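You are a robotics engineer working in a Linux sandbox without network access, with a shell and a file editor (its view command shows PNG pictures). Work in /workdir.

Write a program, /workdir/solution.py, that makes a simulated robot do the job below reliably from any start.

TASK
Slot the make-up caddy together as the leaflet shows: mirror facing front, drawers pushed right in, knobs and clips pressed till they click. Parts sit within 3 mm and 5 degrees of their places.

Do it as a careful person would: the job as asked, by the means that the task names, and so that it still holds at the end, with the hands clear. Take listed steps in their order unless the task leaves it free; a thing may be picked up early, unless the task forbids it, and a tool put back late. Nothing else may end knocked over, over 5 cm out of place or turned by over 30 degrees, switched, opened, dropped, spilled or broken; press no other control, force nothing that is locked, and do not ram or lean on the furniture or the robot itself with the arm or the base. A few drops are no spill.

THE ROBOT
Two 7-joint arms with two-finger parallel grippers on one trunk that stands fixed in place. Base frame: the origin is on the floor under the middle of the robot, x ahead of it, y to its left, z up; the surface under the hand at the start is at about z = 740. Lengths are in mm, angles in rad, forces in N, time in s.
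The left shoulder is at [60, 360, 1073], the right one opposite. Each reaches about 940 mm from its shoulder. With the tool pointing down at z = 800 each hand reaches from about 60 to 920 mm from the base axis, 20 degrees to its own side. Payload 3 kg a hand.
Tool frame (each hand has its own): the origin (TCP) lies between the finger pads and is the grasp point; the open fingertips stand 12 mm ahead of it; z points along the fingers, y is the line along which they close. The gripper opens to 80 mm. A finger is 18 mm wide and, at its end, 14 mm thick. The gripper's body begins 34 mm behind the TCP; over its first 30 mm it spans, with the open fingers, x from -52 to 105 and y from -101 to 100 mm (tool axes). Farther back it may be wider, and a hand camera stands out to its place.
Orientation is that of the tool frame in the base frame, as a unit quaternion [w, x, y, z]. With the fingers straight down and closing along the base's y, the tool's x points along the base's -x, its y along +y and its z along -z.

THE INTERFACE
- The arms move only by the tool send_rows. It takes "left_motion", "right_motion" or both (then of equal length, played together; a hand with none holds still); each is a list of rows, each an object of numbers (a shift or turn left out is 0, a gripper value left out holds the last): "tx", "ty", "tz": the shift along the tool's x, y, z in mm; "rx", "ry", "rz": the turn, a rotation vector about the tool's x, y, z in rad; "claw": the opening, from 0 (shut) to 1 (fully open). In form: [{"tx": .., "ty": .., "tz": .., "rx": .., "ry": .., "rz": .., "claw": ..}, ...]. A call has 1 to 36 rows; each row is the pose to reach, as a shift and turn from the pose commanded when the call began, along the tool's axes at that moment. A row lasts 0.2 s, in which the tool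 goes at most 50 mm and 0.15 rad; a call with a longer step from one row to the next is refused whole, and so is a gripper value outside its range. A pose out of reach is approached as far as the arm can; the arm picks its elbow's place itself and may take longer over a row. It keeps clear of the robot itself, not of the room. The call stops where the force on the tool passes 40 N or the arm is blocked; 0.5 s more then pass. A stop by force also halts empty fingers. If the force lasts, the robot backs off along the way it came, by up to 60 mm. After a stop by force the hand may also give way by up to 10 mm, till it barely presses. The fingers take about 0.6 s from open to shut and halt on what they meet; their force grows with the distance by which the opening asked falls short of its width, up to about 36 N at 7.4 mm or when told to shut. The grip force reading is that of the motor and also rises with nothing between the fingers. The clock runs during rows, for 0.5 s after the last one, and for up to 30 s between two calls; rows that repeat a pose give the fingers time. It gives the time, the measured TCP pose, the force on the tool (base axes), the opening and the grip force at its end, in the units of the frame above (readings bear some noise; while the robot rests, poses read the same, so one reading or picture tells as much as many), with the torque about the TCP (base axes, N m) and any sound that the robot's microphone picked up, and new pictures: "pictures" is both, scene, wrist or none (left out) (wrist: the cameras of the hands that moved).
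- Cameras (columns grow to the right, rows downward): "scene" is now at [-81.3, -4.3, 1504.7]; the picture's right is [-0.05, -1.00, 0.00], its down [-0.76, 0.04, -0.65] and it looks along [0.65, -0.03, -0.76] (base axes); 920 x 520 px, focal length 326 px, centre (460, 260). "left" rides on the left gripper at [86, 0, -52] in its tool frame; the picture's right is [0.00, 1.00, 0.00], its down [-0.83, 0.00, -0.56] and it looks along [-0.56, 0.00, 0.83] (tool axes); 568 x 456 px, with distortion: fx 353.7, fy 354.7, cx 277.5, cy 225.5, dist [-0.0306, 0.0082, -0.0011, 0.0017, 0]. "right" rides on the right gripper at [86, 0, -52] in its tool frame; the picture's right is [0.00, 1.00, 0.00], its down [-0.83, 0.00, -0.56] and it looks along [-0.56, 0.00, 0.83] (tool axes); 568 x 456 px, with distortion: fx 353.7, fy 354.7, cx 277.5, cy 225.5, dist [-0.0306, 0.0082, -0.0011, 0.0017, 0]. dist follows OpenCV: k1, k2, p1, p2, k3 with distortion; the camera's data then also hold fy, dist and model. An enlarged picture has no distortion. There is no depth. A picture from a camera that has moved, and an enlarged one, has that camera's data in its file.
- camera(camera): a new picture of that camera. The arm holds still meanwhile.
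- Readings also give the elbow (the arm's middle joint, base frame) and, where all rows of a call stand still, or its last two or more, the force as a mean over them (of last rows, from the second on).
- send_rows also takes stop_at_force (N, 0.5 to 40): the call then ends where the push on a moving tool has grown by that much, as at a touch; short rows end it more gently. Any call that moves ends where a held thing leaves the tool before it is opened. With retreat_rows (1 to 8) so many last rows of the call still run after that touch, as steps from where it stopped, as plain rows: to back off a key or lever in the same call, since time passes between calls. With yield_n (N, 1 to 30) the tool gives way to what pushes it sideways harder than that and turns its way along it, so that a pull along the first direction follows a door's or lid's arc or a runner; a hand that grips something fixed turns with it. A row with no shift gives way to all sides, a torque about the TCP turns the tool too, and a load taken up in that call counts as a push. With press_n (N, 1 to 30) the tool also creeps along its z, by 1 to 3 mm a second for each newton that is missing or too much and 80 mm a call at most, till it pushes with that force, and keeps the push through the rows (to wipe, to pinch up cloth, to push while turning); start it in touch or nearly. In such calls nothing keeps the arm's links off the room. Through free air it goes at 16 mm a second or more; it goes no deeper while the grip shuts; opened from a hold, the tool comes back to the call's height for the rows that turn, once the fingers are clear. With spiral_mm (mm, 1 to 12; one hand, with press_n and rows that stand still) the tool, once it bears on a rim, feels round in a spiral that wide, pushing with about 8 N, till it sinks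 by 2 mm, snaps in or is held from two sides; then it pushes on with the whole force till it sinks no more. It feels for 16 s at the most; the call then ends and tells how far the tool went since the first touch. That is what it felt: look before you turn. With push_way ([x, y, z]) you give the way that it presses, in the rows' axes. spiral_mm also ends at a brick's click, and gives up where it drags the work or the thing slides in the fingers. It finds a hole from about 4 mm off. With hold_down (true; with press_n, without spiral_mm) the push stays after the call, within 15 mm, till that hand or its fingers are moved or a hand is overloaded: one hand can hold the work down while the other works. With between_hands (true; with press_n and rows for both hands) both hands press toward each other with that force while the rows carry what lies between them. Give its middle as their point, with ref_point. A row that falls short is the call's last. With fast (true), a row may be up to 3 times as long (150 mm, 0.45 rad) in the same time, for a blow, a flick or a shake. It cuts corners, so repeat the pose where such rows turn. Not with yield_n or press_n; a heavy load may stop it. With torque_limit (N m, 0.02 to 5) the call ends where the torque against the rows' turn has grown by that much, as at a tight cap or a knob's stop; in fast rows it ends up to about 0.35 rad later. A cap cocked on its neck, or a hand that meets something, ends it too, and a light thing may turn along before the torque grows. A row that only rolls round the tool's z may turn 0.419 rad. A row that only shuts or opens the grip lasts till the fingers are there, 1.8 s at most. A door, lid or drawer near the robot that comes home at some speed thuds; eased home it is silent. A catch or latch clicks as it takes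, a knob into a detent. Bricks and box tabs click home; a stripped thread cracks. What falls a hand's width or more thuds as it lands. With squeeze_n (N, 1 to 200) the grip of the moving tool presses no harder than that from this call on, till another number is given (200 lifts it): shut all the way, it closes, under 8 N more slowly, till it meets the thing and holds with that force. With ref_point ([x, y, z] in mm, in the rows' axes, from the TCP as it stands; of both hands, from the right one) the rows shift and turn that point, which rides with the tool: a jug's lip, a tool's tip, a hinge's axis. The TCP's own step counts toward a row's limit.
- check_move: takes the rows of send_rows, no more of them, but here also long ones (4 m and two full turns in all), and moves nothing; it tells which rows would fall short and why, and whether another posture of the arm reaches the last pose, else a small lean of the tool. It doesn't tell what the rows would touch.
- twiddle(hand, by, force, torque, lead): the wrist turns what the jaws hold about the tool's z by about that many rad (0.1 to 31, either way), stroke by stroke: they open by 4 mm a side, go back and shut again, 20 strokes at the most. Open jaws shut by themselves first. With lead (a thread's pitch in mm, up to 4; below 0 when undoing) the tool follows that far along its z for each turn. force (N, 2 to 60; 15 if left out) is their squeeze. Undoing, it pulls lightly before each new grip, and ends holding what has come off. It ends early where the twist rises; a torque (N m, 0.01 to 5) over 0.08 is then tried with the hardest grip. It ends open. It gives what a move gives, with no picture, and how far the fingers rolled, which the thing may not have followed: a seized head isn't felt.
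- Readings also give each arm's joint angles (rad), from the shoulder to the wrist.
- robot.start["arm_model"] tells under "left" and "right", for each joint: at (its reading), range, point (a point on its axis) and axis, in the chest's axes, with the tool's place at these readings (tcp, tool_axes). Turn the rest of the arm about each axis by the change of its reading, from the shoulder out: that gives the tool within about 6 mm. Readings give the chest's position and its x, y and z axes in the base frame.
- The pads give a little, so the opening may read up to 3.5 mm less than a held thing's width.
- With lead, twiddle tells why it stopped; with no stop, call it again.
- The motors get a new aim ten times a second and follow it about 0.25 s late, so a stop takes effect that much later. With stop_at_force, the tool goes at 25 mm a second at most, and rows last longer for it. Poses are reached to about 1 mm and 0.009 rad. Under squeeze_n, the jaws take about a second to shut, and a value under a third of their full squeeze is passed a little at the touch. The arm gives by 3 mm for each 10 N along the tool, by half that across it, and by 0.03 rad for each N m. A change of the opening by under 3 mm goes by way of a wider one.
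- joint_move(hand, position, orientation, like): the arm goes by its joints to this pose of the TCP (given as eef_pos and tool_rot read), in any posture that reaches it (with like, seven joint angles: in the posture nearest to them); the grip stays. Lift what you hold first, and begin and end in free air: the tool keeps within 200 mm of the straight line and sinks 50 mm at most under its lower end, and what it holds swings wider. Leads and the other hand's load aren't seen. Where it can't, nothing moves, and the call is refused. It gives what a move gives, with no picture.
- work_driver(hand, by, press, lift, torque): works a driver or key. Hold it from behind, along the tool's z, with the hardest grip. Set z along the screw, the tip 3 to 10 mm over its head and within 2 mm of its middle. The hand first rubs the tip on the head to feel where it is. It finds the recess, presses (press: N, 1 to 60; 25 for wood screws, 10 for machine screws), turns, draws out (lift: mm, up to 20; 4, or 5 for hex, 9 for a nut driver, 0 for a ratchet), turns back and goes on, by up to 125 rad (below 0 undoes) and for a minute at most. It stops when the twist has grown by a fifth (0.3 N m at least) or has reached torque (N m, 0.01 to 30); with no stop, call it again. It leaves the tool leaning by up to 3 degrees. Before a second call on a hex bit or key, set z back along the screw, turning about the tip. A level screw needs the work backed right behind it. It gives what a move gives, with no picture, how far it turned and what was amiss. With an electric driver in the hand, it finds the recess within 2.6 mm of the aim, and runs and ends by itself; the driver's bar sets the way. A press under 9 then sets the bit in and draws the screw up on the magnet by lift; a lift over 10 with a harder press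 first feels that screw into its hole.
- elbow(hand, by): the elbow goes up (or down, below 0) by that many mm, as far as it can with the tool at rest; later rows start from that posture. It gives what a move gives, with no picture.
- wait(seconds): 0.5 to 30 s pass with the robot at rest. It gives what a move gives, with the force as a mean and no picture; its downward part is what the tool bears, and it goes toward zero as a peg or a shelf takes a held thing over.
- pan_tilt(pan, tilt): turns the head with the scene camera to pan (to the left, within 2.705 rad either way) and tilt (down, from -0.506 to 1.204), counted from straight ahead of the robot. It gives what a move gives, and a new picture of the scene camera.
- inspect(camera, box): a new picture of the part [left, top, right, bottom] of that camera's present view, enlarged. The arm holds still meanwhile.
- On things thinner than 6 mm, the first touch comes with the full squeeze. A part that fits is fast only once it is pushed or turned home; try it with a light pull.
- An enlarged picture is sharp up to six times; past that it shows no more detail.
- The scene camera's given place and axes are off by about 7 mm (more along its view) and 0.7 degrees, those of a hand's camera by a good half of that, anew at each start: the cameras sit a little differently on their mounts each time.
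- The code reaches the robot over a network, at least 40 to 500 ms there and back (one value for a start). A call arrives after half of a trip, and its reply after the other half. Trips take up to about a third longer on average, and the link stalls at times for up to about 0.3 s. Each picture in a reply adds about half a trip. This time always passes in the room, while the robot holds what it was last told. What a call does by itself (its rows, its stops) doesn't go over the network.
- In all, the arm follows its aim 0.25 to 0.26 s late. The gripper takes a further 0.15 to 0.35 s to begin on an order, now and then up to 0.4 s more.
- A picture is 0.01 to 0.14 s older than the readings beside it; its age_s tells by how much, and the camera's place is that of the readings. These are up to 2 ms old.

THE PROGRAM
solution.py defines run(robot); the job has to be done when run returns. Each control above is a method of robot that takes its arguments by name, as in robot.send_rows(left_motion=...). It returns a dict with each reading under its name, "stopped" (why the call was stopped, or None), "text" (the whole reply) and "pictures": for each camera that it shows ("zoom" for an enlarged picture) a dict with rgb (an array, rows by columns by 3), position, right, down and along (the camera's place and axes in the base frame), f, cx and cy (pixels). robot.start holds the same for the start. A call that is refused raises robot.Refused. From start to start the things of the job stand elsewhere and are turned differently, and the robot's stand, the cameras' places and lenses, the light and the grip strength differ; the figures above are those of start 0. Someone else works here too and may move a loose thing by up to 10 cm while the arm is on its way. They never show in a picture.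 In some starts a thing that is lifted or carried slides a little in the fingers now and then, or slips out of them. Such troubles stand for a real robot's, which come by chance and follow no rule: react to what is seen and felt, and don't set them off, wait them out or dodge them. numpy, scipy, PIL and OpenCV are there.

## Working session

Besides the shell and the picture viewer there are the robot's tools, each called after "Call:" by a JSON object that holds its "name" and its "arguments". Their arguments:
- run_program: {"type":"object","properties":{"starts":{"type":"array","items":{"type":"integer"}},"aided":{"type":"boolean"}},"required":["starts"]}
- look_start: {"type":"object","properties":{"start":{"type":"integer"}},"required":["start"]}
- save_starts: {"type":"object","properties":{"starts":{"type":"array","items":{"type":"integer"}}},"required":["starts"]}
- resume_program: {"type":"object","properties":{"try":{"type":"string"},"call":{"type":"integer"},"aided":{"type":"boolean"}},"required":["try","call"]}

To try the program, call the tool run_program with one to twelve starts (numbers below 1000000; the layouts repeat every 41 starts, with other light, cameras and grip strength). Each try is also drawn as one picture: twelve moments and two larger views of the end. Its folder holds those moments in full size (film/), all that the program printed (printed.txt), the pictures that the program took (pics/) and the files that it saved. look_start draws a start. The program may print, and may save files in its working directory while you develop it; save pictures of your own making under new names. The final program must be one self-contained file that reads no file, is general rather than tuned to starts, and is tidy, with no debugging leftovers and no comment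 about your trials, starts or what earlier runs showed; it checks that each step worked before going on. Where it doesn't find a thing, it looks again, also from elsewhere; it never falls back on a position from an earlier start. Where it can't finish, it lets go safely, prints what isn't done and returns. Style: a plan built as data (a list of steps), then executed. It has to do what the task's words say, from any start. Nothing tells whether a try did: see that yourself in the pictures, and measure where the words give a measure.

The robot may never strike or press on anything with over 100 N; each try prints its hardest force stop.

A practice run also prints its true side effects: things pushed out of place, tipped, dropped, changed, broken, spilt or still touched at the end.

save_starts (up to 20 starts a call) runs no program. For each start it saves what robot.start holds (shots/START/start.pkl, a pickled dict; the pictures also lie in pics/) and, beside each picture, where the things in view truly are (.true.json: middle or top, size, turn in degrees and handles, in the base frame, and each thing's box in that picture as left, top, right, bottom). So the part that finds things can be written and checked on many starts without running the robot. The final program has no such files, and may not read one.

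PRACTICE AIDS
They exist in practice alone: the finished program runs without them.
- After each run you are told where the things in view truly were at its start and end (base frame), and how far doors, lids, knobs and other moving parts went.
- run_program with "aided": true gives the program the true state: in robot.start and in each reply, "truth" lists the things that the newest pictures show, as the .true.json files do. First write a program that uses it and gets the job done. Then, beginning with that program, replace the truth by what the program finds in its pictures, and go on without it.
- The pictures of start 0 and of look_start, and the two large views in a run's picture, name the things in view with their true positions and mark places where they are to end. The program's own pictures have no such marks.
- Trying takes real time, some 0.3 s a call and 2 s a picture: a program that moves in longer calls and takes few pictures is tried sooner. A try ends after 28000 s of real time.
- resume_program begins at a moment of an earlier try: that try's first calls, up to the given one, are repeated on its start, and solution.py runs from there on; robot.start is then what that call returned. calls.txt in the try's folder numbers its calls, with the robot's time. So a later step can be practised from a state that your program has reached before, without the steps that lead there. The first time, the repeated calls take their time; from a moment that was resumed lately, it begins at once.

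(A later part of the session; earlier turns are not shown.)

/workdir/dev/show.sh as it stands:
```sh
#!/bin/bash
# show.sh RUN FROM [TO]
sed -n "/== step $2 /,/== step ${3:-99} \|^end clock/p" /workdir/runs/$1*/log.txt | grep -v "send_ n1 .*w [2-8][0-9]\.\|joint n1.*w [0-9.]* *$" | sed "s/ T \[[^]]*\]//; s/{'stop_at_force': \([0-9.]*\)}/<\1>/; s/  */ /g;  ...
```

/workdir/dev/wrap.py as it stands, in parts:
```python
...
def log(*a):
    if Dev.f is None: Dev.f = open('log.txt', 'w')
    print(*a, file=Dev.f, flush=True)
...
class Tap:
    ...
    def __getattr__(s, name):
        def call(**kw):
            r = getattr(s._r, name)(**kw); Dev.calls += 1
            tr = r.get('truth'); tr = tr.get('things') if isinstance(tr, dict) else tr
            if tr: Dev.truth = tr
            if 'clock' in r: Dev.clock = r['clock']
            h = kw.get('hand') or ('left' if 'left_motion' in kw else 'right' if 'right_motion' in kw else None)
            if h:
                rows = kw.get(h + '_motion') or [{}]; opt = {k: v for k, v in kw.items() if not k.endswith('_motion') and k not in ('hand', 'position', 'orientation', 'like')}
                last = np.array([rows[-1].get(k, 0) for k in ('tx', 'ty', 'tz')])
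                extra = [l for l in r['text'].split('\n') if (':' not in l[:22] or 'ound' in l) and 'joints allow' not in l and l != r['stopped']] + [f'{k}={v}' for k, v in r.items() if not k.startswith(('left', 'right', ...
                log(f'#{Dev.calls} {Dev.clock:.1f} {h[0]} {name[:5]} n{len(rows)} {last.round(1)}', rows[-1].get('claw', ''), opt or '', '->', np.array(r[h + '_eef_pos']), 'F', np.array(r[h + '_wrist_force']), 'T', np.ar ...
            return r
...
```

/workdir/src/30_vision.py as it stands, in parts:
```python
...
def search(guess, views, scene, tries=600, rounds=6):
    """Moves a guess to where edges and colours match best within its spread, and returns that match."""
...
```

View /workdir/pics/m1.png

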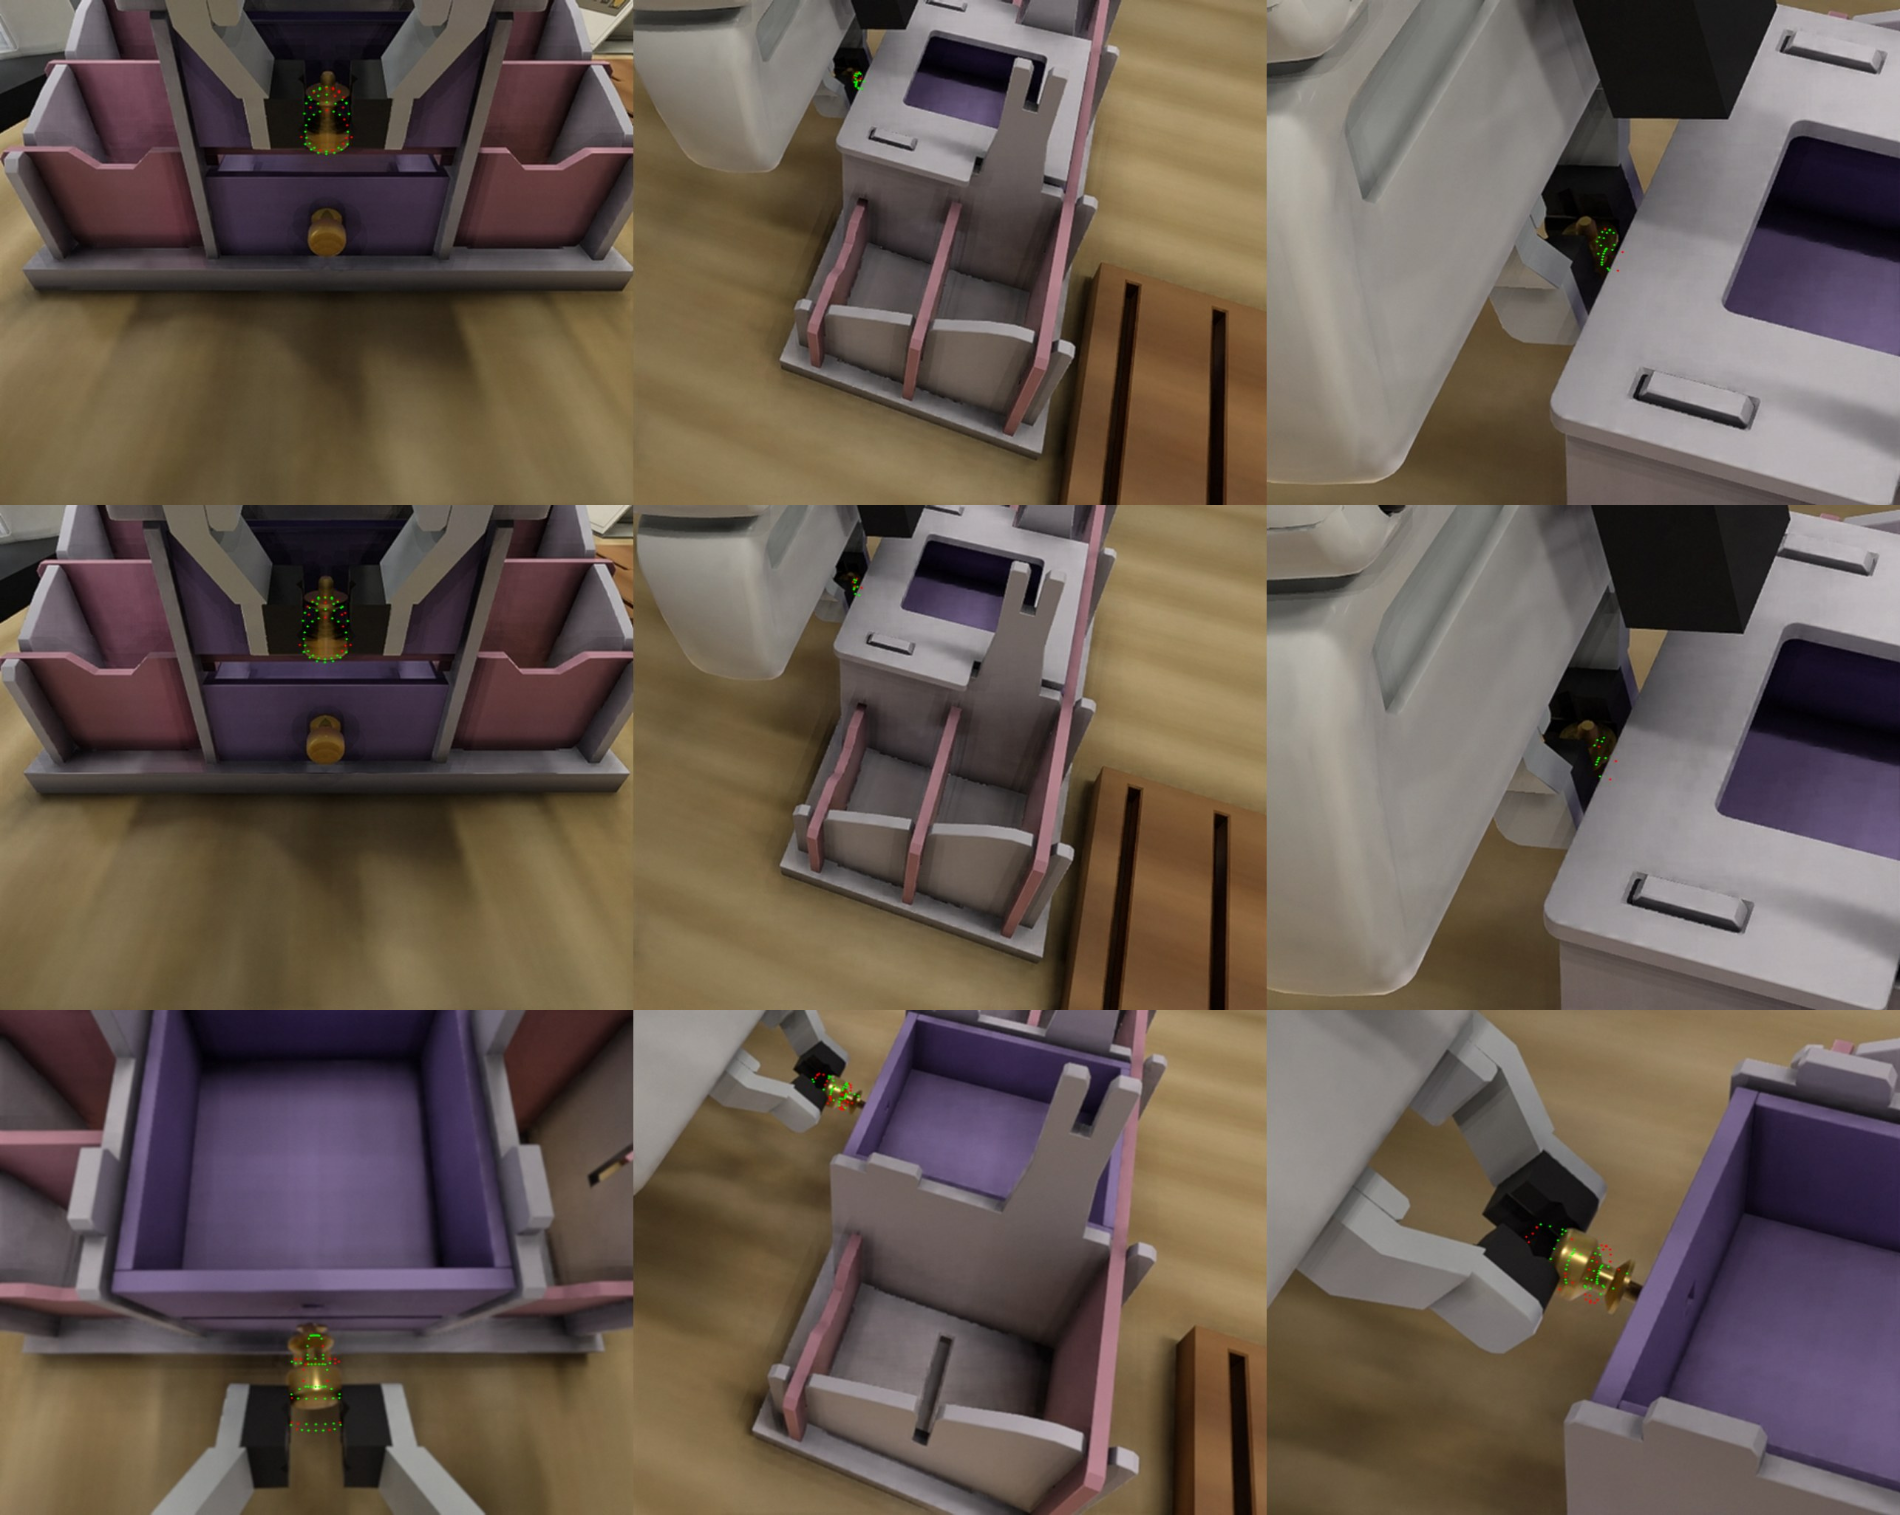

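```bash
cd /workdir && python - <<'EOF'
import re,glob,numpy as np
for f in sorted(glob.glob('runs/022_start*/log.txt'),key=lambda f:int(f.split('start')[1].split('/')[0])):
    out=[];step=None
    for l in open(f):
        if l.startswith('== step'): step=' '.join(l.split(' calls')[0].split()[3:])
        m=re.search(r'in hand \[(.*)\]',l)
        if m and 'knob' not in step:
            v=np.array(m.group(1).split(),float)
            if abs(v[:3]).max()>2.2 or abs(v[3:]).max()>2.5: out.append(f'{step} {v.round(1).tolist()}')
    print(f.split('/')[1],'\n    '.join(['']+out[:12]))
EOF
```

```text
022_start1 
    right clip [0.8, 0.3, -0.7, -0.3, 6.7, 0.2]
    right clip [0.6, 0.3, -0.5, -0.4, 4.9, 0.1]
022_start3 
022_start4 
022_start5 
022_start6 
    shelf [0.1, -0.0, 4.1, 0.0, 5.2, 0.1]
    right clip [1.6, -0.0, -1.6, -0.0, -3.4, 0.1]
    right clip [1.9, 0.2, -1.4, 0.0, -3.1, 0.1]
    right clip [1.9, 0.6, -1.5, 0.1, -4.0, 0.0]
    right clip [1.3, 0.7, -1.0, 0.2, -3.7, 0.0]
    right clip [0.8, 0.5, -0.8, 0.2, -3.2, 0.1]
    right clip [0.9, 0.6, -0.8, 0.4, -3.0, 0.1]
    right clip [1.0, 0.7, -0.9, 0.5, -2.7, 0.1]
    right clip [1.2, 0.8, -1.0, 0.5, -3.1, 0.2]
    right clip [1.8, 0.5, -1.7, 0.6, -4.5, 0.3]
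    right clip [1.2, 0.6, -1.0, 0.6, -3.6, 0.3]
    right clip [0.9, 0.8, -0.8, 0.7, -3.3, 0.3]
022_start7 
022_start8 
022_start9 
022_start10 
022_start11 
    left clip [-2.0, -0.0, -0.6, 0.4, 3.5, -0.0]
022_start12 
022_start13 
```

```bash
cd /workdir && for s in 3 4 5 10; do echo "--- $s"; grep -B7 "TROUBLE.*slipped" runs/022_start$s/log.txt | sed "s/ T \[[^]]*\]//; s/  */ /g" | cut -c1-260; done; ls runs/022_start*/lost*.pkl
```

```text
--- 3
#135 280.8 l joint n1 [0 0 0] -> [ 597.7 -55.7 1035.2] F [ 0.3 -0.3 0.5] w 4.4 
#136 282.8 l send_ n6 [-49.2 0.1 85.1] -> [597.9 -55.3 935.7] F [-0.7 -0.3 -0.2] w 4.5 
#137 287.5 r joint n1 [0 0 0] -> [ 720.8 -187.7 902.6] F [ 0.3 0.4 -0.3] w 79.7 
 f046 0.1s track base [-0.05 -0.53 0.17 0.02 0.12 -0.01] sup 0.89
 f047 0.1s track right side wall [ 0.46 0.11 -0.25 -0.03 -0.37 -0.29] sup 0.90
 sight: mates off [0. 0. 0.] in hand [ 0.46 0.1 -0.11 -0.07 -0.28 -0.31]
#140 294.2 l send_ n22 [-49. -0.2 85.3] {'stop_at_force': 6} -> [598.5 -54.9 840.2] F [ 0.7 -0.6 -0.2] w 0.3 STOP stopped in row 22 (left hand): the held thing left the tool stopped in row 22 (left hand)=the held thing left the tool; the commanded pose is now 
TROUBLE the right side wall slipped out of the fingers
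--- 4
#326 614.1 r send_ n4 [-0.4 -0.7 48.1] -> [ 691.9 -370.5 791. ] F [ 0.3 0.9 -0.1] w 37.8 
#327 616.2 r send_ n7 [ 0. 0. 22.] {'stop_at_force': 8} -> [ 691.2 -370.1 769.6] F [ 1. -0.6 -0.2] w 37.8 
#328 617.5 r send_ n1 [0 0 0] 0.0 -> [ 691.1 -370.1 769.7] F [-0.9 0.9 0.4] w 24.2 
#329 620.0 r send_ n9 [ 1.4 0. -28. ] {'stop_at_force': 12} -> [ 691.4 -369.3 797.4] F [-0.1 -0.2 0.2] w 24.2 
#330 621.8 l send_ n5 [-22.2 0.9 -59.4] -> [375.4 -94.4 944.3] F [-0.3 0.1 -0.3] w 80.0 
#331 624.8 l joint n1 [0 0 0] -> [ 339.6 390. 1140. ] F [-0.4 -1.6 -0.8] w 80.0 
#332 627.4 r send_ n11 [ 9.9 -0. -192.5] -> [ 691.3 -368.8 925.6] F [-0.1 0.4 2. ] w 0.2 STOP stopped in row 8 (right hand): the held thing left the tool stopped in row 8 (right hand)=the held thing left the tool; the commanded pose is now the measured one
TROUBLE the shelf slipped out of the fingers
--- 5
#255 506.0 l send_ n1 [0 0 0] 0.2125 -> [746.6 68.2 884.7] F [-0.1 -0.8 0.8] w 16.7 
#256 507.5 l send_ n4 [ 0. 0.2 48.1] -> [745.5 84.6 837.9] F [-0.1 -0.7 -0.1] w 16.7 
#257 509.7 l send_ n7 [-0. 0. 22.] {'stop_at_force': 8} -> [745.8 93.3 817.4] F [ 0.7 -0.5 0.2] w 16.7 
#258 511.0 l send_ n1 [0 0 0] 0.0 -> [745.8 93.2 817.5] F [ 0. -0.9 0.3] w 4.3 
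#259 513.3 l send_ n8 [ -9.6 -0.1 -26.3] {'stop_at_force': 12} -> [746. 92.3 845.5] F [ 0.2 0.2 -0.4] w 4.3 
#260 516.7 l send_ n11 [ -64.4 -0.5 -177.8] -> [ 745.7 91.8 1035.9] F [-1. 0.1 -0.6] w 4.3 
#261 522.1 l joint n1 [0 0 0] -> [ 631.7 -22.3 1022.5] F [-0.4 -1. 0.1] w 0.1 STOP stopped (left hand): the held thing left the tool heard=thud stopped (left hand)=the held thing left the tool; the commanded pose is now the measured one
TROUBLE the right divider slipped out of the fingers
--
#368 739.5 r send_ n4 [ 0.4 -0.1 47.9] -> [ 684.4 -477. 787.1] F [ 0.7 -0.1 0.2] w 33.9 
#369 741.6 r send_ n7 [ 0. -0. 22.] {'stop_at_force': 8} -> [ 684. -477. 764.7] F [ 0.5 -1. 0. ] w 33.9 
#370 743.2 r send_ n1 [0 0 0] 0.0 -> [ 684. -477. 764.7] F [-0.2 -0.5 0.6] w 21.3 
#371 745.7 r send_ n9 [ -0. -0.1 -28. ] {'stop_at_force': 12} -> [ 685.1 -476.8 793.3] F [0.5 0.1 0.2] w 21.3 
#372 748.3 l joint n1 [0 0 0] -> [ 339.9 390.2 1139.4] F [ 0.4 -0.1 0.4] w 79.6 
#373 751.4 r send_ n11 [ -0.4 0.4 -196.7] -> [ 684.6 -476.2 989.8] F [-0.1 0.6 0.4] w 21.3 
#374 753.3 r joint n1 [0 0 0] -> [ 587.1 -211. 989.5] F [-0.9 3.1 1.5] w 0.2 STOP stopped (right hand): the held thing left the tool heard=thud stopped (right hand)=the held thing left the tool; the commanded pose is now the measured one
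TROUBLE the window board slipped out of the fingers
--- 10
 f054 0.2s | right side wall [ 0.07 -0.02 -0.18 -0.02 0.04 -0.01] sup 0.91 n 137
#186 385.1 l send_ n1 [0 0 0] 0.2125 -> [650.4 196.1 889. ] F [0.2 0.3 1.1] w 17.0 
#187 386.4 l send_ n4 [-0.8 -0.2 47.9] -> [626.8 195.9 846.8] F [ 0.7 -1.2 -0.6] w 17.0 
#188 388.4 l send_ n7 [ 0. 0. 22.] {'stop_at_force': 8} -> [616. 196.3 828. ] F [-0.6 -0.1 -0.7] w 17.0 
#189 389.6 l send_ n1 [0 0 0] 0.0 -> [616. 196.4 828.1] F [ 0. 0.7 -0.6] w 4.5 
#190 391.8 l send_ n8 [ 14. -0. -24.2] {'stop_at_force': 12} -> [615.4 196.2 855.4] F [-0.2 0.2 0.8] w 4.5 
#191 394.6 l send_ n10 [ 90.3 0.1 -154.4] -> [ 614.8 196.2 1035.4] F [-0.8 0.8 0.2] w 0.0 heard=thud
TROUBLE the right side wall slipped out of the fingers
runs/022_start3/lost06.pkl
runs/022_start4/lost13.pkl
runs/022_start5/lost11.pkl
runs/022_start5/lost14.pkl
```

```bash
cd /workdir && python - <<'EOF'
import cv2,numpy as np,glob
fs=sorted(glob.glob('runs/022_start5/lost11_*.jpg'))[:3]+sorted(glob.glob('runs/022_start6/f1*.jpg'))[:0]
ims=[cv2.imread(f) for f in fs]
im=np.hstack([cv2.resize(i,(i.shape[1]*520//i.shape[0],520)) for i in ims]); cv2.imwrite('pics/m1.png',im); print(im.shape)
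EOF
W=170 dev/show.sh 022_start6 20 | grep -v "r n2 \|r n3 \|grasp" | head -40;  grep -n "40 N\|force on the tool passed\|STOP" runs/022_start6/log.txt | grep -v "stop_at_force" | cut -c1-250
```

```text
(520, 2222, 3)
== step 20 right clip calls 600 clock 1192 real 1376
 f156 0.1s | right clip [-1.78 0.66 -0.71 3.24 1.96 3.96] sup 0.85 n 48
#606 1207.5 r n4 [ 0.5 1.2 48.8] -> [ 689.1 -189.9 776.3] F [-0.3 -0.2 1. ] w 36.9 
#607 1209.6 r n7 [ 0. 0. 22.] <8> -> [ 688. -189.5 755.3] F [0.3 0. 0.5] w 36.9 
#609 1213.3 r n9 [ -1.8 -0.2 -27.9] <12> -> [ 687.9 -189.1 782.7] F [-0.6 -0.5 -0.1] w 24.4 
 f157 6.5s track base [ 0.28 -0.54 -0.32 -0.07 -0.07 -0.14] sup 0.73
 f158 0.4s track right clip [ 0.98 -0.03 -1.17 -0.06 -3.03 0.09] sup 0.75
 sight: mates off [0.21 1.02 0.05] in hand [ 1.58 -0.04 -1.56 -0.05 -3.41 0.1 ]
#615 1227.5 r n10 [-1.2 -0.5 36. ] <6> -> [533.9 -32.2 932.3] F [0.1 0.4 0.6] w 24.4 
 f159 6.4s track base [ 0.4 -0.37 0.16 -0.04 -0.02 0.12] sup 0.69
 f160 0.1s track right clip [ 0.56 0.09 -0.06 0.09 0.33 -0.02] sup 0.86
 sight: mates off [ 0.11 0.82 -0.12] in hand [ 1.89 0.19 -1.41 0.03 -3.1 0.1 ]
#620 1237.1 r n13 [-1.2 -0. 22. ] <20> -> [535.1 -31.9 918.2] F [ 0.6 -1.1 12.7] w 24.4 
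#621 1238.7 r n5 [-0.2 -0. 4. ] <8> -> [535.6 -31.3 918. ] F [-0.8 -3.1 19.1] w 24.4 
#622 1240.6 r n6 [-0.3 0. 4. ] <8> -> [536.1 -31.6 918.5] F [-0.6 -0.5 2.2] w 24.4 STOP stopped in row 6 (right hand): force stopped in row 6 (right hand)=the force on th
#623 1242.5 r n5 [-0.3 0. 4. ] <8> -> [536.8 -31.4 918.5] F [-1.4 -0.9 2.8] w 24.4 STOP stopped in row 5 (right hand): force stopped in row 5 (right hand)=the force on th
#624 1244.1 r n5 [ -2. 0.7 -15. ] -> [534. -31.4 931.7] F [ 0.4 -0.6 0.8] w 24.4 
 f161 6.9s track base [ 0.58 0.06 0.36 -0.04 0.14 -0.05] sup 0.72
 f162 0.2s track right clip [ 0.05 0.34 -0.2 0.07 -0.81 -0.05] sup 0.86
 sight: mates off [ 0.88 0.77 -0.22] in hand [ 1.87 0.6 -1.48 0.11 -4.04 0.04]
#632 1259.5 r n13 [-1.4 -0.1 22.1] <20> -> [536.6 -30.7 918.2] F [-0.7 -2.6 14.2] w 24.4 
#633 1261.4 r n6 [-0.3 -0. 4. ] <8> -> [537.2 -30.6 918.6] F [-1. -1.1 3.3] w 24.4 STOP stopped in row 6 (right hand): force stopped in row 6 (right hand)=the force on th
#634 1263.2 r n5 [-0.3 0. 4. ] <8> -> [538. -30.2 918.7] F [-0.9 -1.1 1.8] w 24.4 STOP stopped in row 5 (right hand): force stopped in row 5 (right hand)=the force on the
#635 1265.0 r n6 [-0.3 0. 4. ] <8> -> [539. -30.4 918.4] F [-2.9 -1.6 7.6] w 24.4 
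#636 1266.8 r n6 [ -1.2 1.2 -18.8] -> [536.1 -32.2 933.1] F [-0.1 -0.3 0.2] w 24.4 
 f163 4.3s track base [-0.01 -0.05 0.08 -0.08 -0.03 -0.02] sup 0.77
 f164 0.0s track right clip [-0.44 0.02 0.37 0.04 0.34 0. ] sup 0.81
 sight: mates off [ 0.63 0.67 -0.28] in hand [ 1.28 0.71 -0.99 0.15 -3.72 0.05]
#643 1279.3 r n12 [-1.4 -0.1 22. ] <20> -> [536.5 -30.4 918.2] F [ 0.3 -2. 12.2] w 24.4 
#644 1281.1 r n5 [-0.3 -0. 4. ] <8> -> [536.8 -30. 918.6] F [-0.4 -0.9 3.1] w 24.4 STOP stopped in row 5 (right hand): force stopped in row 5 (right hand)=the force on th
#645 1282.7 r n5 [-0.3 -0. 4. ] <8> -> [536.8 -30.2 918.3] F [-0.7 -2. 9.4] w 24.4 
#646 1284.7 r n6 [-0.3 -0. 4. ] <8> -> [537.2 -30.5 918.7] F [-0.6 -1.5 3.4] w 24.4 STOP stopped in row 6 (right hand): force stopped in row 6 (right hand)=the force on t
#647 1286.4 r n5 [ -0.4 0.6 -15.2] -> [536.7 -31.6 932.6] F [ 0.1 -0.2 -0.4] w 24.4 
#648 1288.8 r n9 [ 2.2 0.1 -33.9] <6> -> [536.5 -31.6 967.1] F [ 0.1 -0.1 -0.6] w 24.4 
TROUBLE the right clip does not go in
#649 1290.9 l n7 [ -0.1 0.2 -29.9] <8> -> [ 678.2 89.4 1056.2] F [-0.3 0. -0.1] w 79.8 
#650 1292.9 r n7 [ 0.7 0.5 -29.1] <8> -> [535.3 -30.8 996.2] F [ 0.3 -0.5 -0.6] w 24.4 
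 f165 2.6s track base [-0.31 0.51 -0.08 0.06 -0.12 -0.17] sup 0.73
== step 20 right clip calls 654 clock 1304 real 1535
 f166 5.4s track base [ 0.04 0.19 -0.54 -0.02 0.07 0.03] sup 0.75
957:#774 1548.7 r send_ n1 [0 0 0] 0.0  -> [408.8 280.2 754.3] F [-1.  -0.2  2.2] T [0.01 0.   0.02] w 24.7 STOP stopped in row 1 (right hand): the force on the tool passed its limit at 40 N (the readings are from after the stop) stops so far=1, the 
959:#776 1550.8 r send_ n2 [-0.  0.  0.]   -> [408.9 279.8 755.7] F [ 0.7  0.4 -0.3] T [ 0.01  0.01 -0.01] w 25.0  stops so far=1, the hardest at 40 N
960:#777 1551.8 r send_ n1 [0 0 0] 0.4625  -> [408.9 279.8 755.7] F [-0.9  0.5 -0.4] T [-0.02  0.02  0.  ] w 37.1  stops so far=1, the hardest at 40 N
961:#778 1553.7 r send_ n6 [  0.   0. -25.]   -> [410.8 272.6 779.3] F [ 0.  -0.1 -0.3] T [ 0.    0.01 -0.01] w 37.1  stops so far=1, the hardest at 40 N
962:#779 1555.1 r send_ n4 [  0.   0. -45.]   -> [414.  259.9 822.9] F [-0.3  0.8  0.6] T [0.   0.02 0.  ] w 37.1  stops so far=1, the hardest at 40 N
966:#782 1560.6 l joint n1 [0 0 0]   -> [ 339.9  389.6 1140.3] F [-0.6  0.  -0.6] T [ 0.01 -0.01 -0.03] w 79.8  stops so far=1, the hardest at 40 N
967:#783 1564.1 r joint n1 [0 0 0]   -> [ 340.  -390.1 1139.7] F [-0.2 -0.3  0.5] T [0.   0.03 0.  ] w 37.1  stops so far=1, the hardest at 40 N
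968:#784 1567.1 l joint n1 [0 0 0]   -> [397.4 -86.7 957.1] F [ 0.3 -0.4  0. ] T [-0.01  0.02 -0.02] w 79.8  stops so far=1, the hardest at 40 N
974:#786 1572.5 l joint n1 [0 0 0]   -> [ 339.8  390.  1140.1] F [-0.3 -0.2  0.2] T [ 0.    0.03 -0.02] w 79.8  stops so far=1, the hardest at 40 N
975:#787 1576.1 r joint n1 [0 0 0]   -> [409.9 278.3 874.9] F [ 0.9  0.3 -1.3] T [ 0.07  0.01 -0.01] w 37.1  stops so far=1, the hardest at 40 N
976:#788 1577.6 r send_ n4 [ 1.4 -0.  49.5]   -> [409.7 277.6 826.6] F [0.1 0.9 0. ] T [ 0.01  0.   -0.01] w 37.1  stops so far=1, the hardest at 40 N
977:#789 1578.8 r send_ n1 [0 0 0] 0.625  -> [409.7 277.6 826.5] F [-0.4  0.3  0.4] T [0.   0.   0.03] w 50.0  stops so far=1, the hardest at 40 N
979:#791 1580.5 r send_ n1 [0 0 0] 0.4625  -> [409.7 277.6 826.5] F [ 0.   0.2 -0.3] T [-0.01 -0.04 -0.02] w 37.2  stops so far=1, the hardest at 40 N
980:#792 1582.0 r send_ n4 [-0.4 -0.2 49.8]   -> [409.5 279.9 776.7] F [ 0.1  0.  -0.6] T [0.   0.   0.02] w 37.2  stops so far=1, the hardest at 40 N
982:#794 1585.5 r send_ n1 [0 0 0] 0.0  -> [409.3 280.  753.8] F [ 0.3  0.2 -0.6] T [-0.01  0.    0.01] w 24.8  stops so far=1, the hardest at 40 N
984:#796 1590.7 r send_ n8 [  -2.4   -0.2 -120.3]   -> [408.2 279.3 902. ] F [-0.2 -1.4  0.6] T [ 0.   -0.02 -0.04] w 24.8  stops so far=1, the hardest at 40 N
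985:#797 1593.8 r joint n1 [0 0 0]   -> [ 439.5  -31.7 1214.4] F [-0.5  0.5  0.8] T [ 0.02 -0.01  0.  ] w 24.8  stops so far=1, the hardest at 40 N
986:#798 1597.2 r send_ n14 [  0.3   0.7 245.8]   -> [441.7 -31.7 968.4] F [-0.4  0.1  1. ] T [0.   0.   0.01] w 24.8  stops so far=1, the hardest at 40 N
987:#799 1599.7 l joint n1 [0 0 0]   -> [ 272.5  105.7 1118.7] F [-0.9 -0.2  0. ] T [0.   0.   0.02] w 79.8  stops so far=1, the hardest at 40 N
995:#807 1617.3 r send_ n3 [ 0.2 -0.1  0.6]   -> [439.1 -30.4 933.4] F [-0.3  0.1  0. ] T [ 0.    0.03 -0.01] w 24.8  stops so far=1, the hardest at 40 N
997:#809 1622.0 r send_ n5 [ 1.   0.1 -6.1]   -> [440.8 -30.5 917.7] F [0.4 0.5 0. ] T [-0.01 -0.07  0.  ] w 24.8  stops so far=1, the hardest at 40 N
998:#810 1623.2 r send_ n1 [0 0 0] 0.4625  -> [440.9 -30.5 917.7] F [-0.6  0.4 -0.6] T [-0.02 -0.02  0.02] w 36.7  stops so far=1, the hardest at 40 N
999:#811 1625.1 r send_ n6 [ -0.   0. -25.]   -> [442.3 -31.6 943.2] F [ 0.5  0.  -0.9] T [-0.02 -0.01  0.  ] w 36.7  stops so far=1, the hardest at 40 N
1000:#812 1626.5 r send_ n4 [  0.  -0. -45.]   -> [446.7 -31.4 988.2] F [-0.2  0.2  0.9] T [-0.02  0.02  0.02] w 36.7  stops so far=1, the hardest at 40 N
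1001:#813 1628.3 r send_ n1 [0 0 0] 1.0  -> [446.6 -31.4 988.1] F [-0.3  0.   0. ] T [ 0.    0.   -0.01] w 80.1  stops so far=1, the hardest at 40 N
1008:#817 1638.3 l joint n1 [0 0 0]   -> [ 569.8  380.5 1124.4] F [ 0.  -0.4 -0.4] T [-0.03  0.05 -0.02] w 79.8  stops so far=1, the hardest at 40 N
1009:#818 1641.5 l send_ n13 [-126.6   -0.   188.1]   -> [569.8 380.3 896.6] F [ 0.1  0.8 -0.7] T [-0.01  0.02 -0.01] w 79.8  stops so far=1, the hardest at 40 N
1010:#819 1642.8 l send_ n1 [0 0 0] 0.625  -> [569.8 380.3 896.7] F [-0.2 -0.7 -0.2] T [0.02 0.   0.01] w 49.8  stops so far=1, the hardest at 40 N
1012:#821 1644.7 l send_ n4 [ 1.2  0.7 49.5]   -> [546.8 363.9 856.2] F [-0.7  0.2 -1. ] T [-0.02  0.    0.01] w 49.8  stops so far=1, the hardest at 40 N
1014:#823 1648.4 l send_ n1 [0 0 0] 0.0  -> [534.9 357.4 839.7] F [-0.3 -0.4  0.1] T [-0.02  0.01 -0.02] w 37.9  stops so far=1, the hardest at 40 N
1016:#825 1655.1 r joint n1 [0 0 0]   -> [ 339.7 -389.5 1139.7] F [-0.2 -0.3 -0.4] T [0.02 0.   0.03] w 80.1  stops so far=1, the hardest at 40 N
1017:#826 1658.3 l send_ n12 [ 121.3   -0.7 -174.1]   -> [ 535.7  355.1 1080.6] F [0.2 0.9 0.7] T [ 0.   -0.02  0.01] w 37.9  stops so far=1, the hardest at 40 N
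1018:#827 1662.1 l joint n1 [0 0 0]   -> [ 395.8  -28.6 1079.7] F [-0.4 -0.6 -1.5] T [-0.02 -0.01  0.  ] w 37.9  stops so far=1, the hardest at 40 N
1019:#828 1663.5 l send_ n4 [-27.1   0.1  39. ]   -> [ 395.7  -28.6 1033. ] F [ 0.5  0.2 -0.8] T [ 0.    0.05 -0.01] w 37.9  stops so far=1, the hardest at 40 N
1020:#829 1667.5 r joint n1 [0 0 0]   -> [ 434.7 -192.2  978.3] F [ 1.   0.4 -0.1] T [-0.01  0.    0.02] w 80.1  stops so far=1, the hardest at 40 N
1028:#835 1682.7 l send_ n2 [ 0.1  0.4 -0.3]   -> [397.6 -28.5 946.9] F [-0.7 -0.6 -0.6] T [ 0.   -0.03  0.01] w 37.9  stops so far=1, the hardest at 40 N
1029:#836 1683.8 l send_ n2 [0.  0.  0.4]   -> [397.5 -28.7 946.8] F [-0.1 -0.1 -0.5] T [ 0.   -0.02  0.02] w 37.9  stops so far=1, the hardest at 40 N
1030:#837 1684.8 l send_ n2 [ 0.1 -0.1  0.4]   -> [398.6 -28.5 945.6] F [-0.1  0.  -0.6] T [ 0.    0.   -0.01] w 37.9  stops so far=1, the hardest at 40 N
1031:#838 1685.9 l send_ n2 [-0.   0.  -0.4]   -> [398.6 -28.6 945.6] F [-0.1  0.  -1. ] T [ 0.   -0.03 -0.02] w 37.9  stops so far=1, the hardest at 40 N
1034:#841 1698.4 l send_ n2 [0. 0. 0.]   -> [400.6 -28.5 851.7] F [-0.2 -0.5  1.1] T [-0.02  0.    0.  ] w 37.9  stops so far=1, the hardest at 40 N
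1035:#842 1700.0 l send_ n1 [0 0 0] 0.625  -> [400.6 -28.5 851.7] F [ 0.5 -0.3  0.9] T [-0.01  0.01 -0.03] w 50.5  stops so far=1, the hardest at 40 N
1036:#843 1701.8 l send_ n6 [  0.   0. -25.]   -> [385.6 -28.  872.2] F [ 0.1 -0.2  0.6] T [0.02 0.   0.  ] w 50.5  stops so far=1, the hardest at 40 N
1037:#844 1703.3 l send_ n4 [  0.   0. -45.]   -> [360.7 -27.9 908.3] F [-0.4  0.2  0.1] T [-0.02  0.    0.  ] w 50.5  stops so far=1, the hardest at 40 N
1038:#845 1704.5 l send_ n1 [0 0 0] 1.0  -> [360.8 -27.9 908.3] F [ 0.8  0.8 -0.7] T [ 0.02  0.   -0.01] w 79.6  stops so far=1, the hardest at 40 N
1042:#848 1710.3 l send_ n3 [ 20.3   0.4 -29.4]   -> [360.8 -27.9 943. ] F [0.  0.1 0. ] T [-0.03  0.    0.  ] w 79.6  stops so far=1, the hardest at 40 N
1043:#849 1712.7 l joint n1 [0 0 0]   -> [ 339.8  390.3 1139.7] F [ 0.4 -0.3  0.3] T [-0.01  0.   -0.02] w 79.6  stops so far=1, the hardest at 40 N
1044:#850 1716.2 r joint n1 [0 0 0]   -> [ 339.4 -390.1 1140.5] F [-0.5 -1.   0.3] T [ 0.03 -0.04 -0.01] w 80.1  stops so far=1, the hardest at 40 N
```

View /workdir/pics/m1.png

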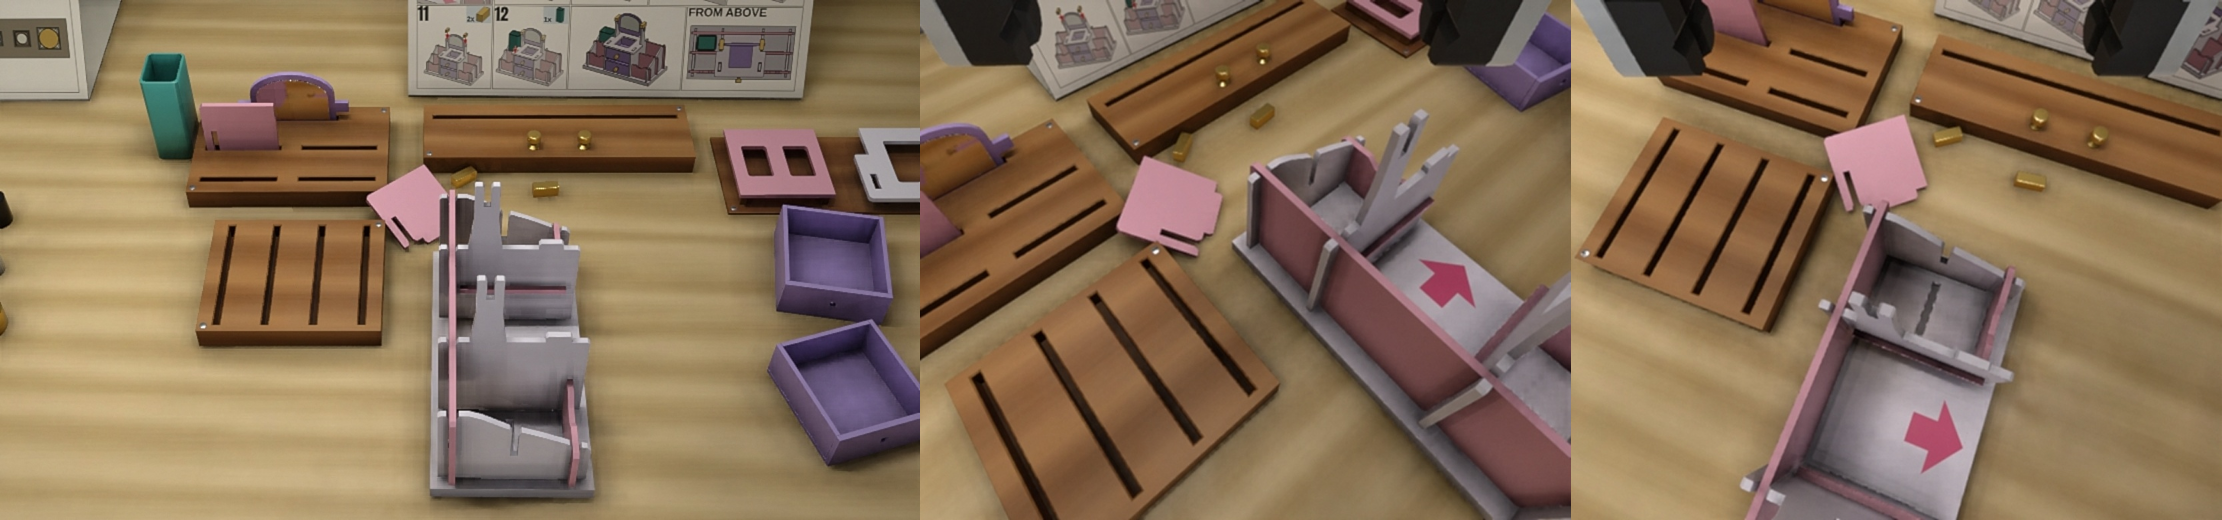

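```bash
cd /workdir && sed -i "s/ and k not in ('clock', 'text', 'stopped', 'pictures', 'truth')/ and not k.startswith('stop') and k not in ('clock', 'text', 'pictures', 'truth')/" dev/wrap.py; grep -h "heard=snap" runs/022_start*/log.txt | sed "s/ T \[[^]]*\]//; s/  */ /g" | cut -c1-140; echo; W=170 dev/show.sh 022_start12 15 | head -30; echo; W=170 dev/show.sh 022_start11 22 | grep "track\|PLACED\|sight\|<5>\|grasp" | head -12; grep "find\|TROUB" runs/022_start13/log.txt | head -32 | cut -c1-120
```

```text
#489 878.9 r send_ n14 [14.6 -0. 19.3] {'stop_at_force': 20} -> [ 486.8 -125.8 775.3] F [ -0.3 -12.1 -1.6] w 12.6 heard=snap
#532 972.5 r send_ n14 [-19.7 -0.2 13.7] {'stop_at_force': 20} -> [ 487.6 -119.4 824.9] F [ -0.3 -12.7 0.5] w 12.6 heard=snap
#597 1095.9 r send_ n12 [ 1.9 0.1 21.9] {'stop_at_force': 20} -> [538.3 -30.3 918.5] F [ 0.4 -2.4 10.2] w 24.4 heard=snap
#627 1158.5 r send_ n12 [-0.9 -0. 22. ] {'stop_at_force': 20} -> [442.8 -27.5 918.3] F [ 0. -2.4 13.6] w 24.6 heard=snap
#530 982.1 r send_ n13 [14.5 -0.2 19.1] {'stop_at_force': 20} -> [ 484.9 -127.2 776.9] F [ 1.1 -9.4 -1.4] w 12.9 heard=snap
#573 1070.6 r send_ n13 [-14.1 0.2 19.4] {'stop_at_force': 20} -> [ 488.2 -123.5 823.9] F [ 0.5 -13. 0.3] w 12.7 heard=snap
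#635 1192.6 l send_ n12 [ 6.2 0.1 21.1] {'stop_at_force': 20} -> [537.8 -29.8 918.3] F [-1.3 -1. 8.6] w 24.7 heard=snap
#668 1254.0 r send_ n13 [-9.6 -0.1 19.8] {'stop_at_force': 20} -> [441.4 -30.1 919. ] F [ 0.1 -2.8 12.4] w 24.8 heard=snap
#527 1112.8 r send_ n14 [13.5 0. 19.9] {'stop_at_force': 20} -> [ 485.6 -156.1 774.2] F [ 0.9 -13.1 -1.2] w 13.0 heard=snap
#488 1013.6 r send_ n13 [14.8 0.2 18.9] {'stop_at_force': 20} -> [ 486. -127.2 774.8] F [ 0.5 -12.6 0.5] w 13.0 heard=snap
#515 1026.4 r send_ n14 [14. 0.2 19.5] {'stop_at_force': 20} -> [ 487. -131.3 773.8] F [ 0.6 -10.9 0.3] w 12.7 heard=snap
#560 1118.7 r send_ n13 [-13.4 -0.1 19.9] {'stop_at_force': 20} -> [ 486.9 -125.3 822. ] F [ -0.4 -11.8 0.1] w 12.7 heard=snap
#757 1514.9 r send_ n12 [-0.1 -0.5 22. ] {'stop_at_force': 20} -> [537.6 -28.8 918.5] F [-2. -2.8 11.5] w 24.4 heard=snap
#808 1620.3 r send_ n12 [ 1.6 0.1 21.9] {'stop_at_force': 20} -> [441.1 -30.4 917.6] F [ 0.1 -1.2 13.1] w 24.8 heard=snap stops so far=1, th

== step 15 lower drawer calls 452 clock 822 real 951
 grasp 0.1s -5.2 right lower drawer [-43.25 -27. 33. ] z [ 0. 0.5 -0.87] x [0. 0.87 0.5 ] turn 0 lean 0
 grasp 0.3s -4.8 right upper drawer [-43.25 -27. 33. ] z [ 0. 0.5 -0.87] x [0. 0.87 0.5 ] turn 0 lean 0
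 grasp 0.4s -4.8 right lower drawer [-43.25 -27. 33. ] z [ 0. 0.5 -0.87] x [0. 0.87 0.5 ] turn 0 lean 0
TROUBLE there is no free way for the right hand
#454 831.3 l n7 [ 0.7 -0. -29.6] <8> -> [ 339.7 389.9 1169.7] F [ 0. -0.2 -0.3] w 80.0 
#455 833.2 r n7 [ 0.1 -1.3 -29.9] <8> -> [ 483.6 -105.6 950.5] F [ 0. 0.3 -0.6] w 79.7 
 f119 1.9s track base [-0.54 0.1 -0.04 0.02 0.01 -0.16] sup 0.77
== step 15 lower drawer calls 459 clock 841 real 967
 grasp 1.2s -4.8 right lower drawer [-43.25 -27. 33. ] z [ 0. 0.5 -0.87] x [0. 0.87 0.5 ] turn 0 lean 0
 grasp 0.7s -5.2 right upper drawer [-43.25 -27. 33. ] z [ 0. 0.5 -0.87] x [0. 0.87 0.5 ] turn 0 lean 0
 grasp 0.9s -4.8 right lower drawer [-43.25 -27. 33. ] z [ 0. 0.5 -0.87] x [0. 0.87 0.5 ] turn 0 lean 0
TROUBLE there is no free way for the right hand
#461 849.7 l n7 [ 0.5 -0.6 -29.8] <8> -> [ 339.6 389.2 1170. ] F [-0.4 -0.1 0. ] w 80.0 
#462 851.9 r n8 [ 0.8 -0. -30. ] <8> -> [ 339.5 -389.3 1170.5] F [ 0. -0.2 -0.6] w 79.7 
 f120 2.1s track base [ 0.09 0.25 -0.11 0.06 0. -0.07] sup 0.77
== step 15 lower drawer calls 466 clock 857 real 984
 grasp 0.8s -4.8 right lower drawer [-43.25 -27. 33. ] z [ 0. 0.5 -0.87] x [0. 0.87 0.5 ] turn 0 lean 0
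 grasp 0.4s -5.2 right upper drawer [-43.25 -27. 33. ] z [ 0. 0.5 -0.87] x [0. 0.87 0.5 ] turn 0 lean 0
 grasp 0.5s -4.8 right lower drawer [-43.25 -27. 33. ] z [ 0. 0.5 -0.87] x [0. 0.87 0.5 ] turn 0 lean 0
TROUBLE there is no free way for the right hand
#468 864.5 l n8 [ 0.6 0.6 -30.1] <8> -> [ 339.3 390. 1170.7] F [-0.4 0.6 -0.1] w 80.0 
#469 866.7 r n8 [ 0.5 0.4 -30.5] <8> -> [ 339.2 -390.4 1170.8] F [-0.1 -0.4 -0.3] w 79.7 
 f121 1.2s track base [ 0.12 0.3 0.18 0.02 -0.02 0.05] sup 0.77
== step 15 lower drawer calls 473 clock 871 real 998
 grasp 0.3s -4.8 right lower drawer [-43.25 -27. 33. ] z [ 0. 0.5 -0.87] x [0. 0.87 0.5 ] turn 0 lean 0
 grasp 0.1s -5.2 right upper drawer [-43.25 -27. 33. ] z [ 0. 0.5 -0.87] x [0. 0.87 0.5 ] turn 0 lean 0
 grasp 0.3s -4.8 right lower drawer [-43.25 -27. 33. ] z [ 0. 0.5 -0.87] x [0. 0.87 0.5 ] turn 0 lean 0
TROUBLE there is no free way for the right hand
end clock 877 real 1003 calls 474

 grasp 0.2s -2.1 left cup [ -7. 0. 100.5] z [ 0.57 0. -0.82] x [ 0.82 -0. 0.57] turn 0 lean 0
 grasp 0.2s -2.1 left cup [ -7. 0. 100.5] z [ 0.57 0. -0.82] x [ 0.82 -0. 0.57] turn 0 lean 0
 f173 3.0s track base [ 0.38 0.16 0.04 0.02 -0.14 -0.23] sup 0.73
 f174 0.6s track cup [-0.03 0.26 -1.74 -0.16 0.65 -0.33] sup 0.75
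 sight: mates off [0. 0. 0.] in hand [-0.17 0.28 -1.93 -0.3 0.63 -0.41]
 f175 4.2s track base [-0.01 -0.23 -0.04 0.01 -0.1 0.07] sup 0.74
 f176 1.0s track cup [-0.33 -0.08 0.4 0.11 -0.14 -0.09] sup 0.78
 sight: mates off [0. 0. 0.] in hand [-0.61 0.15 -2.11 -0.07 0.06 -0.43]
#695 1309.7 l n36 [-37.7 0.3 57.7] <5> -> [398. -27. 934.2] F [-0.2 -0.1 -0.6] w 37.6 STOP stopped in row 7 (left hand): force stopped in row 7 (left hand)=the force on t
#696 1317.5 l n36 [-39.1 0.4 56.3] <5> -> [398. -25.3 868. ] F [ 0. -0.2 -1.1] w 37.6 
#697 1320.1 l n10 [-10. 0.1 14.5] <5> -> [398.4 -26.4 851.1] F [-0.3 -0.1 3.7] w 37.6 
 f177 7.7s track base [ 0.42 0.14 -0.07 -0.16 -0.02 -0.13] sup 0.70
== step 0 find the parts calls 0 clock 0 real 0
  f002 9.3s find base q 0.99 [ 494.74  -67.1   752.     -0.15    0.03 -173.1 ]
  f015 3.8s find lower drawer q 0.94 [ 483.   -225.17  740.14   -0.09    0.22   97.32]
  f016 3.6s find upper drawer q 0.92 [ 586.28 -463.52  740.38   -0.47    0.1   -75.35]
  f017 3.2s find cup q 1.00 [690.07 -65.92 739.79  -1.49  -0.29 135.23]
  f018 3.7s find shelf q 0.85 [ 726.61 -290.14  756.      0.21    0.29   89.81]
  f019 8.2s find window board q 0.76 [ 726.64 -427.66  756.03   -0.15   -0.    -88.28]
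  f020 1.1s find left clip q 0.86 [ 681.08 -182.14  740.29   -0.25    0.07   13.31]
  f021 0.9s find right clip q 0.75 [574.32  37.21 740.18  -0.21   0.02   8.67]
  f022 1.8s find lower knob q 0.49 [ 746.68 -100.18  762.15    0.04    0.02   -0.2 ]
  f023 2.9s find upper knob q 0.19 [505.1   99.23 762.31   0.2    0.04  -0.43]
  f024 0.3s find upper knob q 0.00 None
  f025 0.4s find upper knob q 0.17 [695.42  83.85 762.2   -0.08   0.01  -0.  ]
  f026 0.3s find upper knob q 0.00 None
  f027 0.1s find upper knob q 0.00 None
  f028 0.0s find upper knob q 0.00 None
  f029 0.0s find upper knob q 0.00 None
  f030 0.1s find upper knob q 0.00 None
  f031 0.0s find upper knob q 0.00 None
  f032 0.3s find upper knob q 0.00 None
  f033 0.0s find upper knob q 0.00 None
  f034 0.0s find upper knob q 0.00 None
  f035 0.7s find upper knob q 0.34 [533.23 442.82 746.91   3.5   87.82  -3.63]
  f036 0.0s find upper knob q 0.00 None
  f037 1.1s find upper knob q 0.22 [ 523.62  435.53  756.33 -179.94   -0.     -0.13]
  f038 0.2s find upper knob q 0.00 None
  f039 0.0s find upper knob q 0.00 None
TROUBLE not found: upper knob
== step 0 find the parts calls 78 clock 145 real 202
  f041 3.6s find base q 0.99 [ 494.58  -66.85  752.07   -0.16    0.06 -173.09]
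  f053 2.9s find lower drawer q 0.96 [ 484.79 -225.65  739.63   -0.19    0.14   97.58]
  f054 3.0s find upper drawer q 0.90 [ 589.19 -463.71  739.9    -0.42   -0.08  -75.11]
```

```bash
cd /workdir && grep -h "find.*knob\|find.*clip" runs/022_start*/log.txt | awk '{print $4,$5,$7}' | sort | awk '{k=$2; a[k]=a[k]" "$3} END{for(k in a) print k, a[k]}'; grep "find.*knob" runs/022_start3/log.txt; python - <<'EOF'
import cv2,numpy as np,glob
fs=['runs/022_start13/f023.jpg','runs/022_start13/f024.jpg','runs/022_start3/f023.jpg','runs/022_start3/f138.jpg']
ims=[cv2.imread(f) for f in fs]
ims=[cv2.resize(i,(i.shape[1]*560//i.shape[0],560)) for i in ims]
rows=[np.hstack(ims[:2]),np.hstack(ims[2:])]; w=max(r.shape[1] for r in rows)
cv2.imwrite('pics/m1.png',np.vstack([cv2.copyMakeBorder(r,0,0,0,w-r.shape[1],0) for r in rows]))
EOF
```

```text
clip  0.70 0.70 0.71 0.75 0.78 0.79 0.79 0.81 0.82 0.82 0.84 0.84 0.85 0.86 0.86 0.86 0.88 0.89 0.90 0.64 0.65 0.68 0.68 0.71 0.72 0.73 0.73 0.74 0.75 0.75 0.77 0.78 0.79 0.81 0.86 0.86
knob  0.42 0.43 0.44 0.48 0.49 0.55 0.56 0.58 0.59 0.59 0.61 0.62 0.63 0.64 0.66 0.68 0.69 0.69 0.70 0.71 0.72 0.76 0.79 0.91 0.00 0.00 0.00 0.00 0.00 0.00 0.00 0.00 0.00 0.00 0.00 0.00 0.00 0.00 0.00 0.00 0.00 0.00 0.00 0.00 0.00 0.00 0.00 0.00 0.00 0.00 0.00 0.00 0.00 0.00 0.00 0.00 0.00 0.00 0.00 0.00 0.00 0.00 0.00 0.00 0.00 0.00 0.00 0.00 0.00 0.00 0.00 0.16 0.17 0.17 0.19 0.21 0.22 0.23 0.23 0.25 0.31 0.31 0.32 0.34 0.39 0.42 0.44 0.53 0.55 0.56 0.57 0.58 0.59 0.61 0.64 0.64 0.65 0.65
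  f021 4.4s find lower knob q 0.72 [ 674.02 -293.53  747.13 -115.45   18.17  119.52]
  f022 1.5s find upper knob q 0.59 [ 747.08 -149.87  762.14    0.15    0.32    0.35]
```

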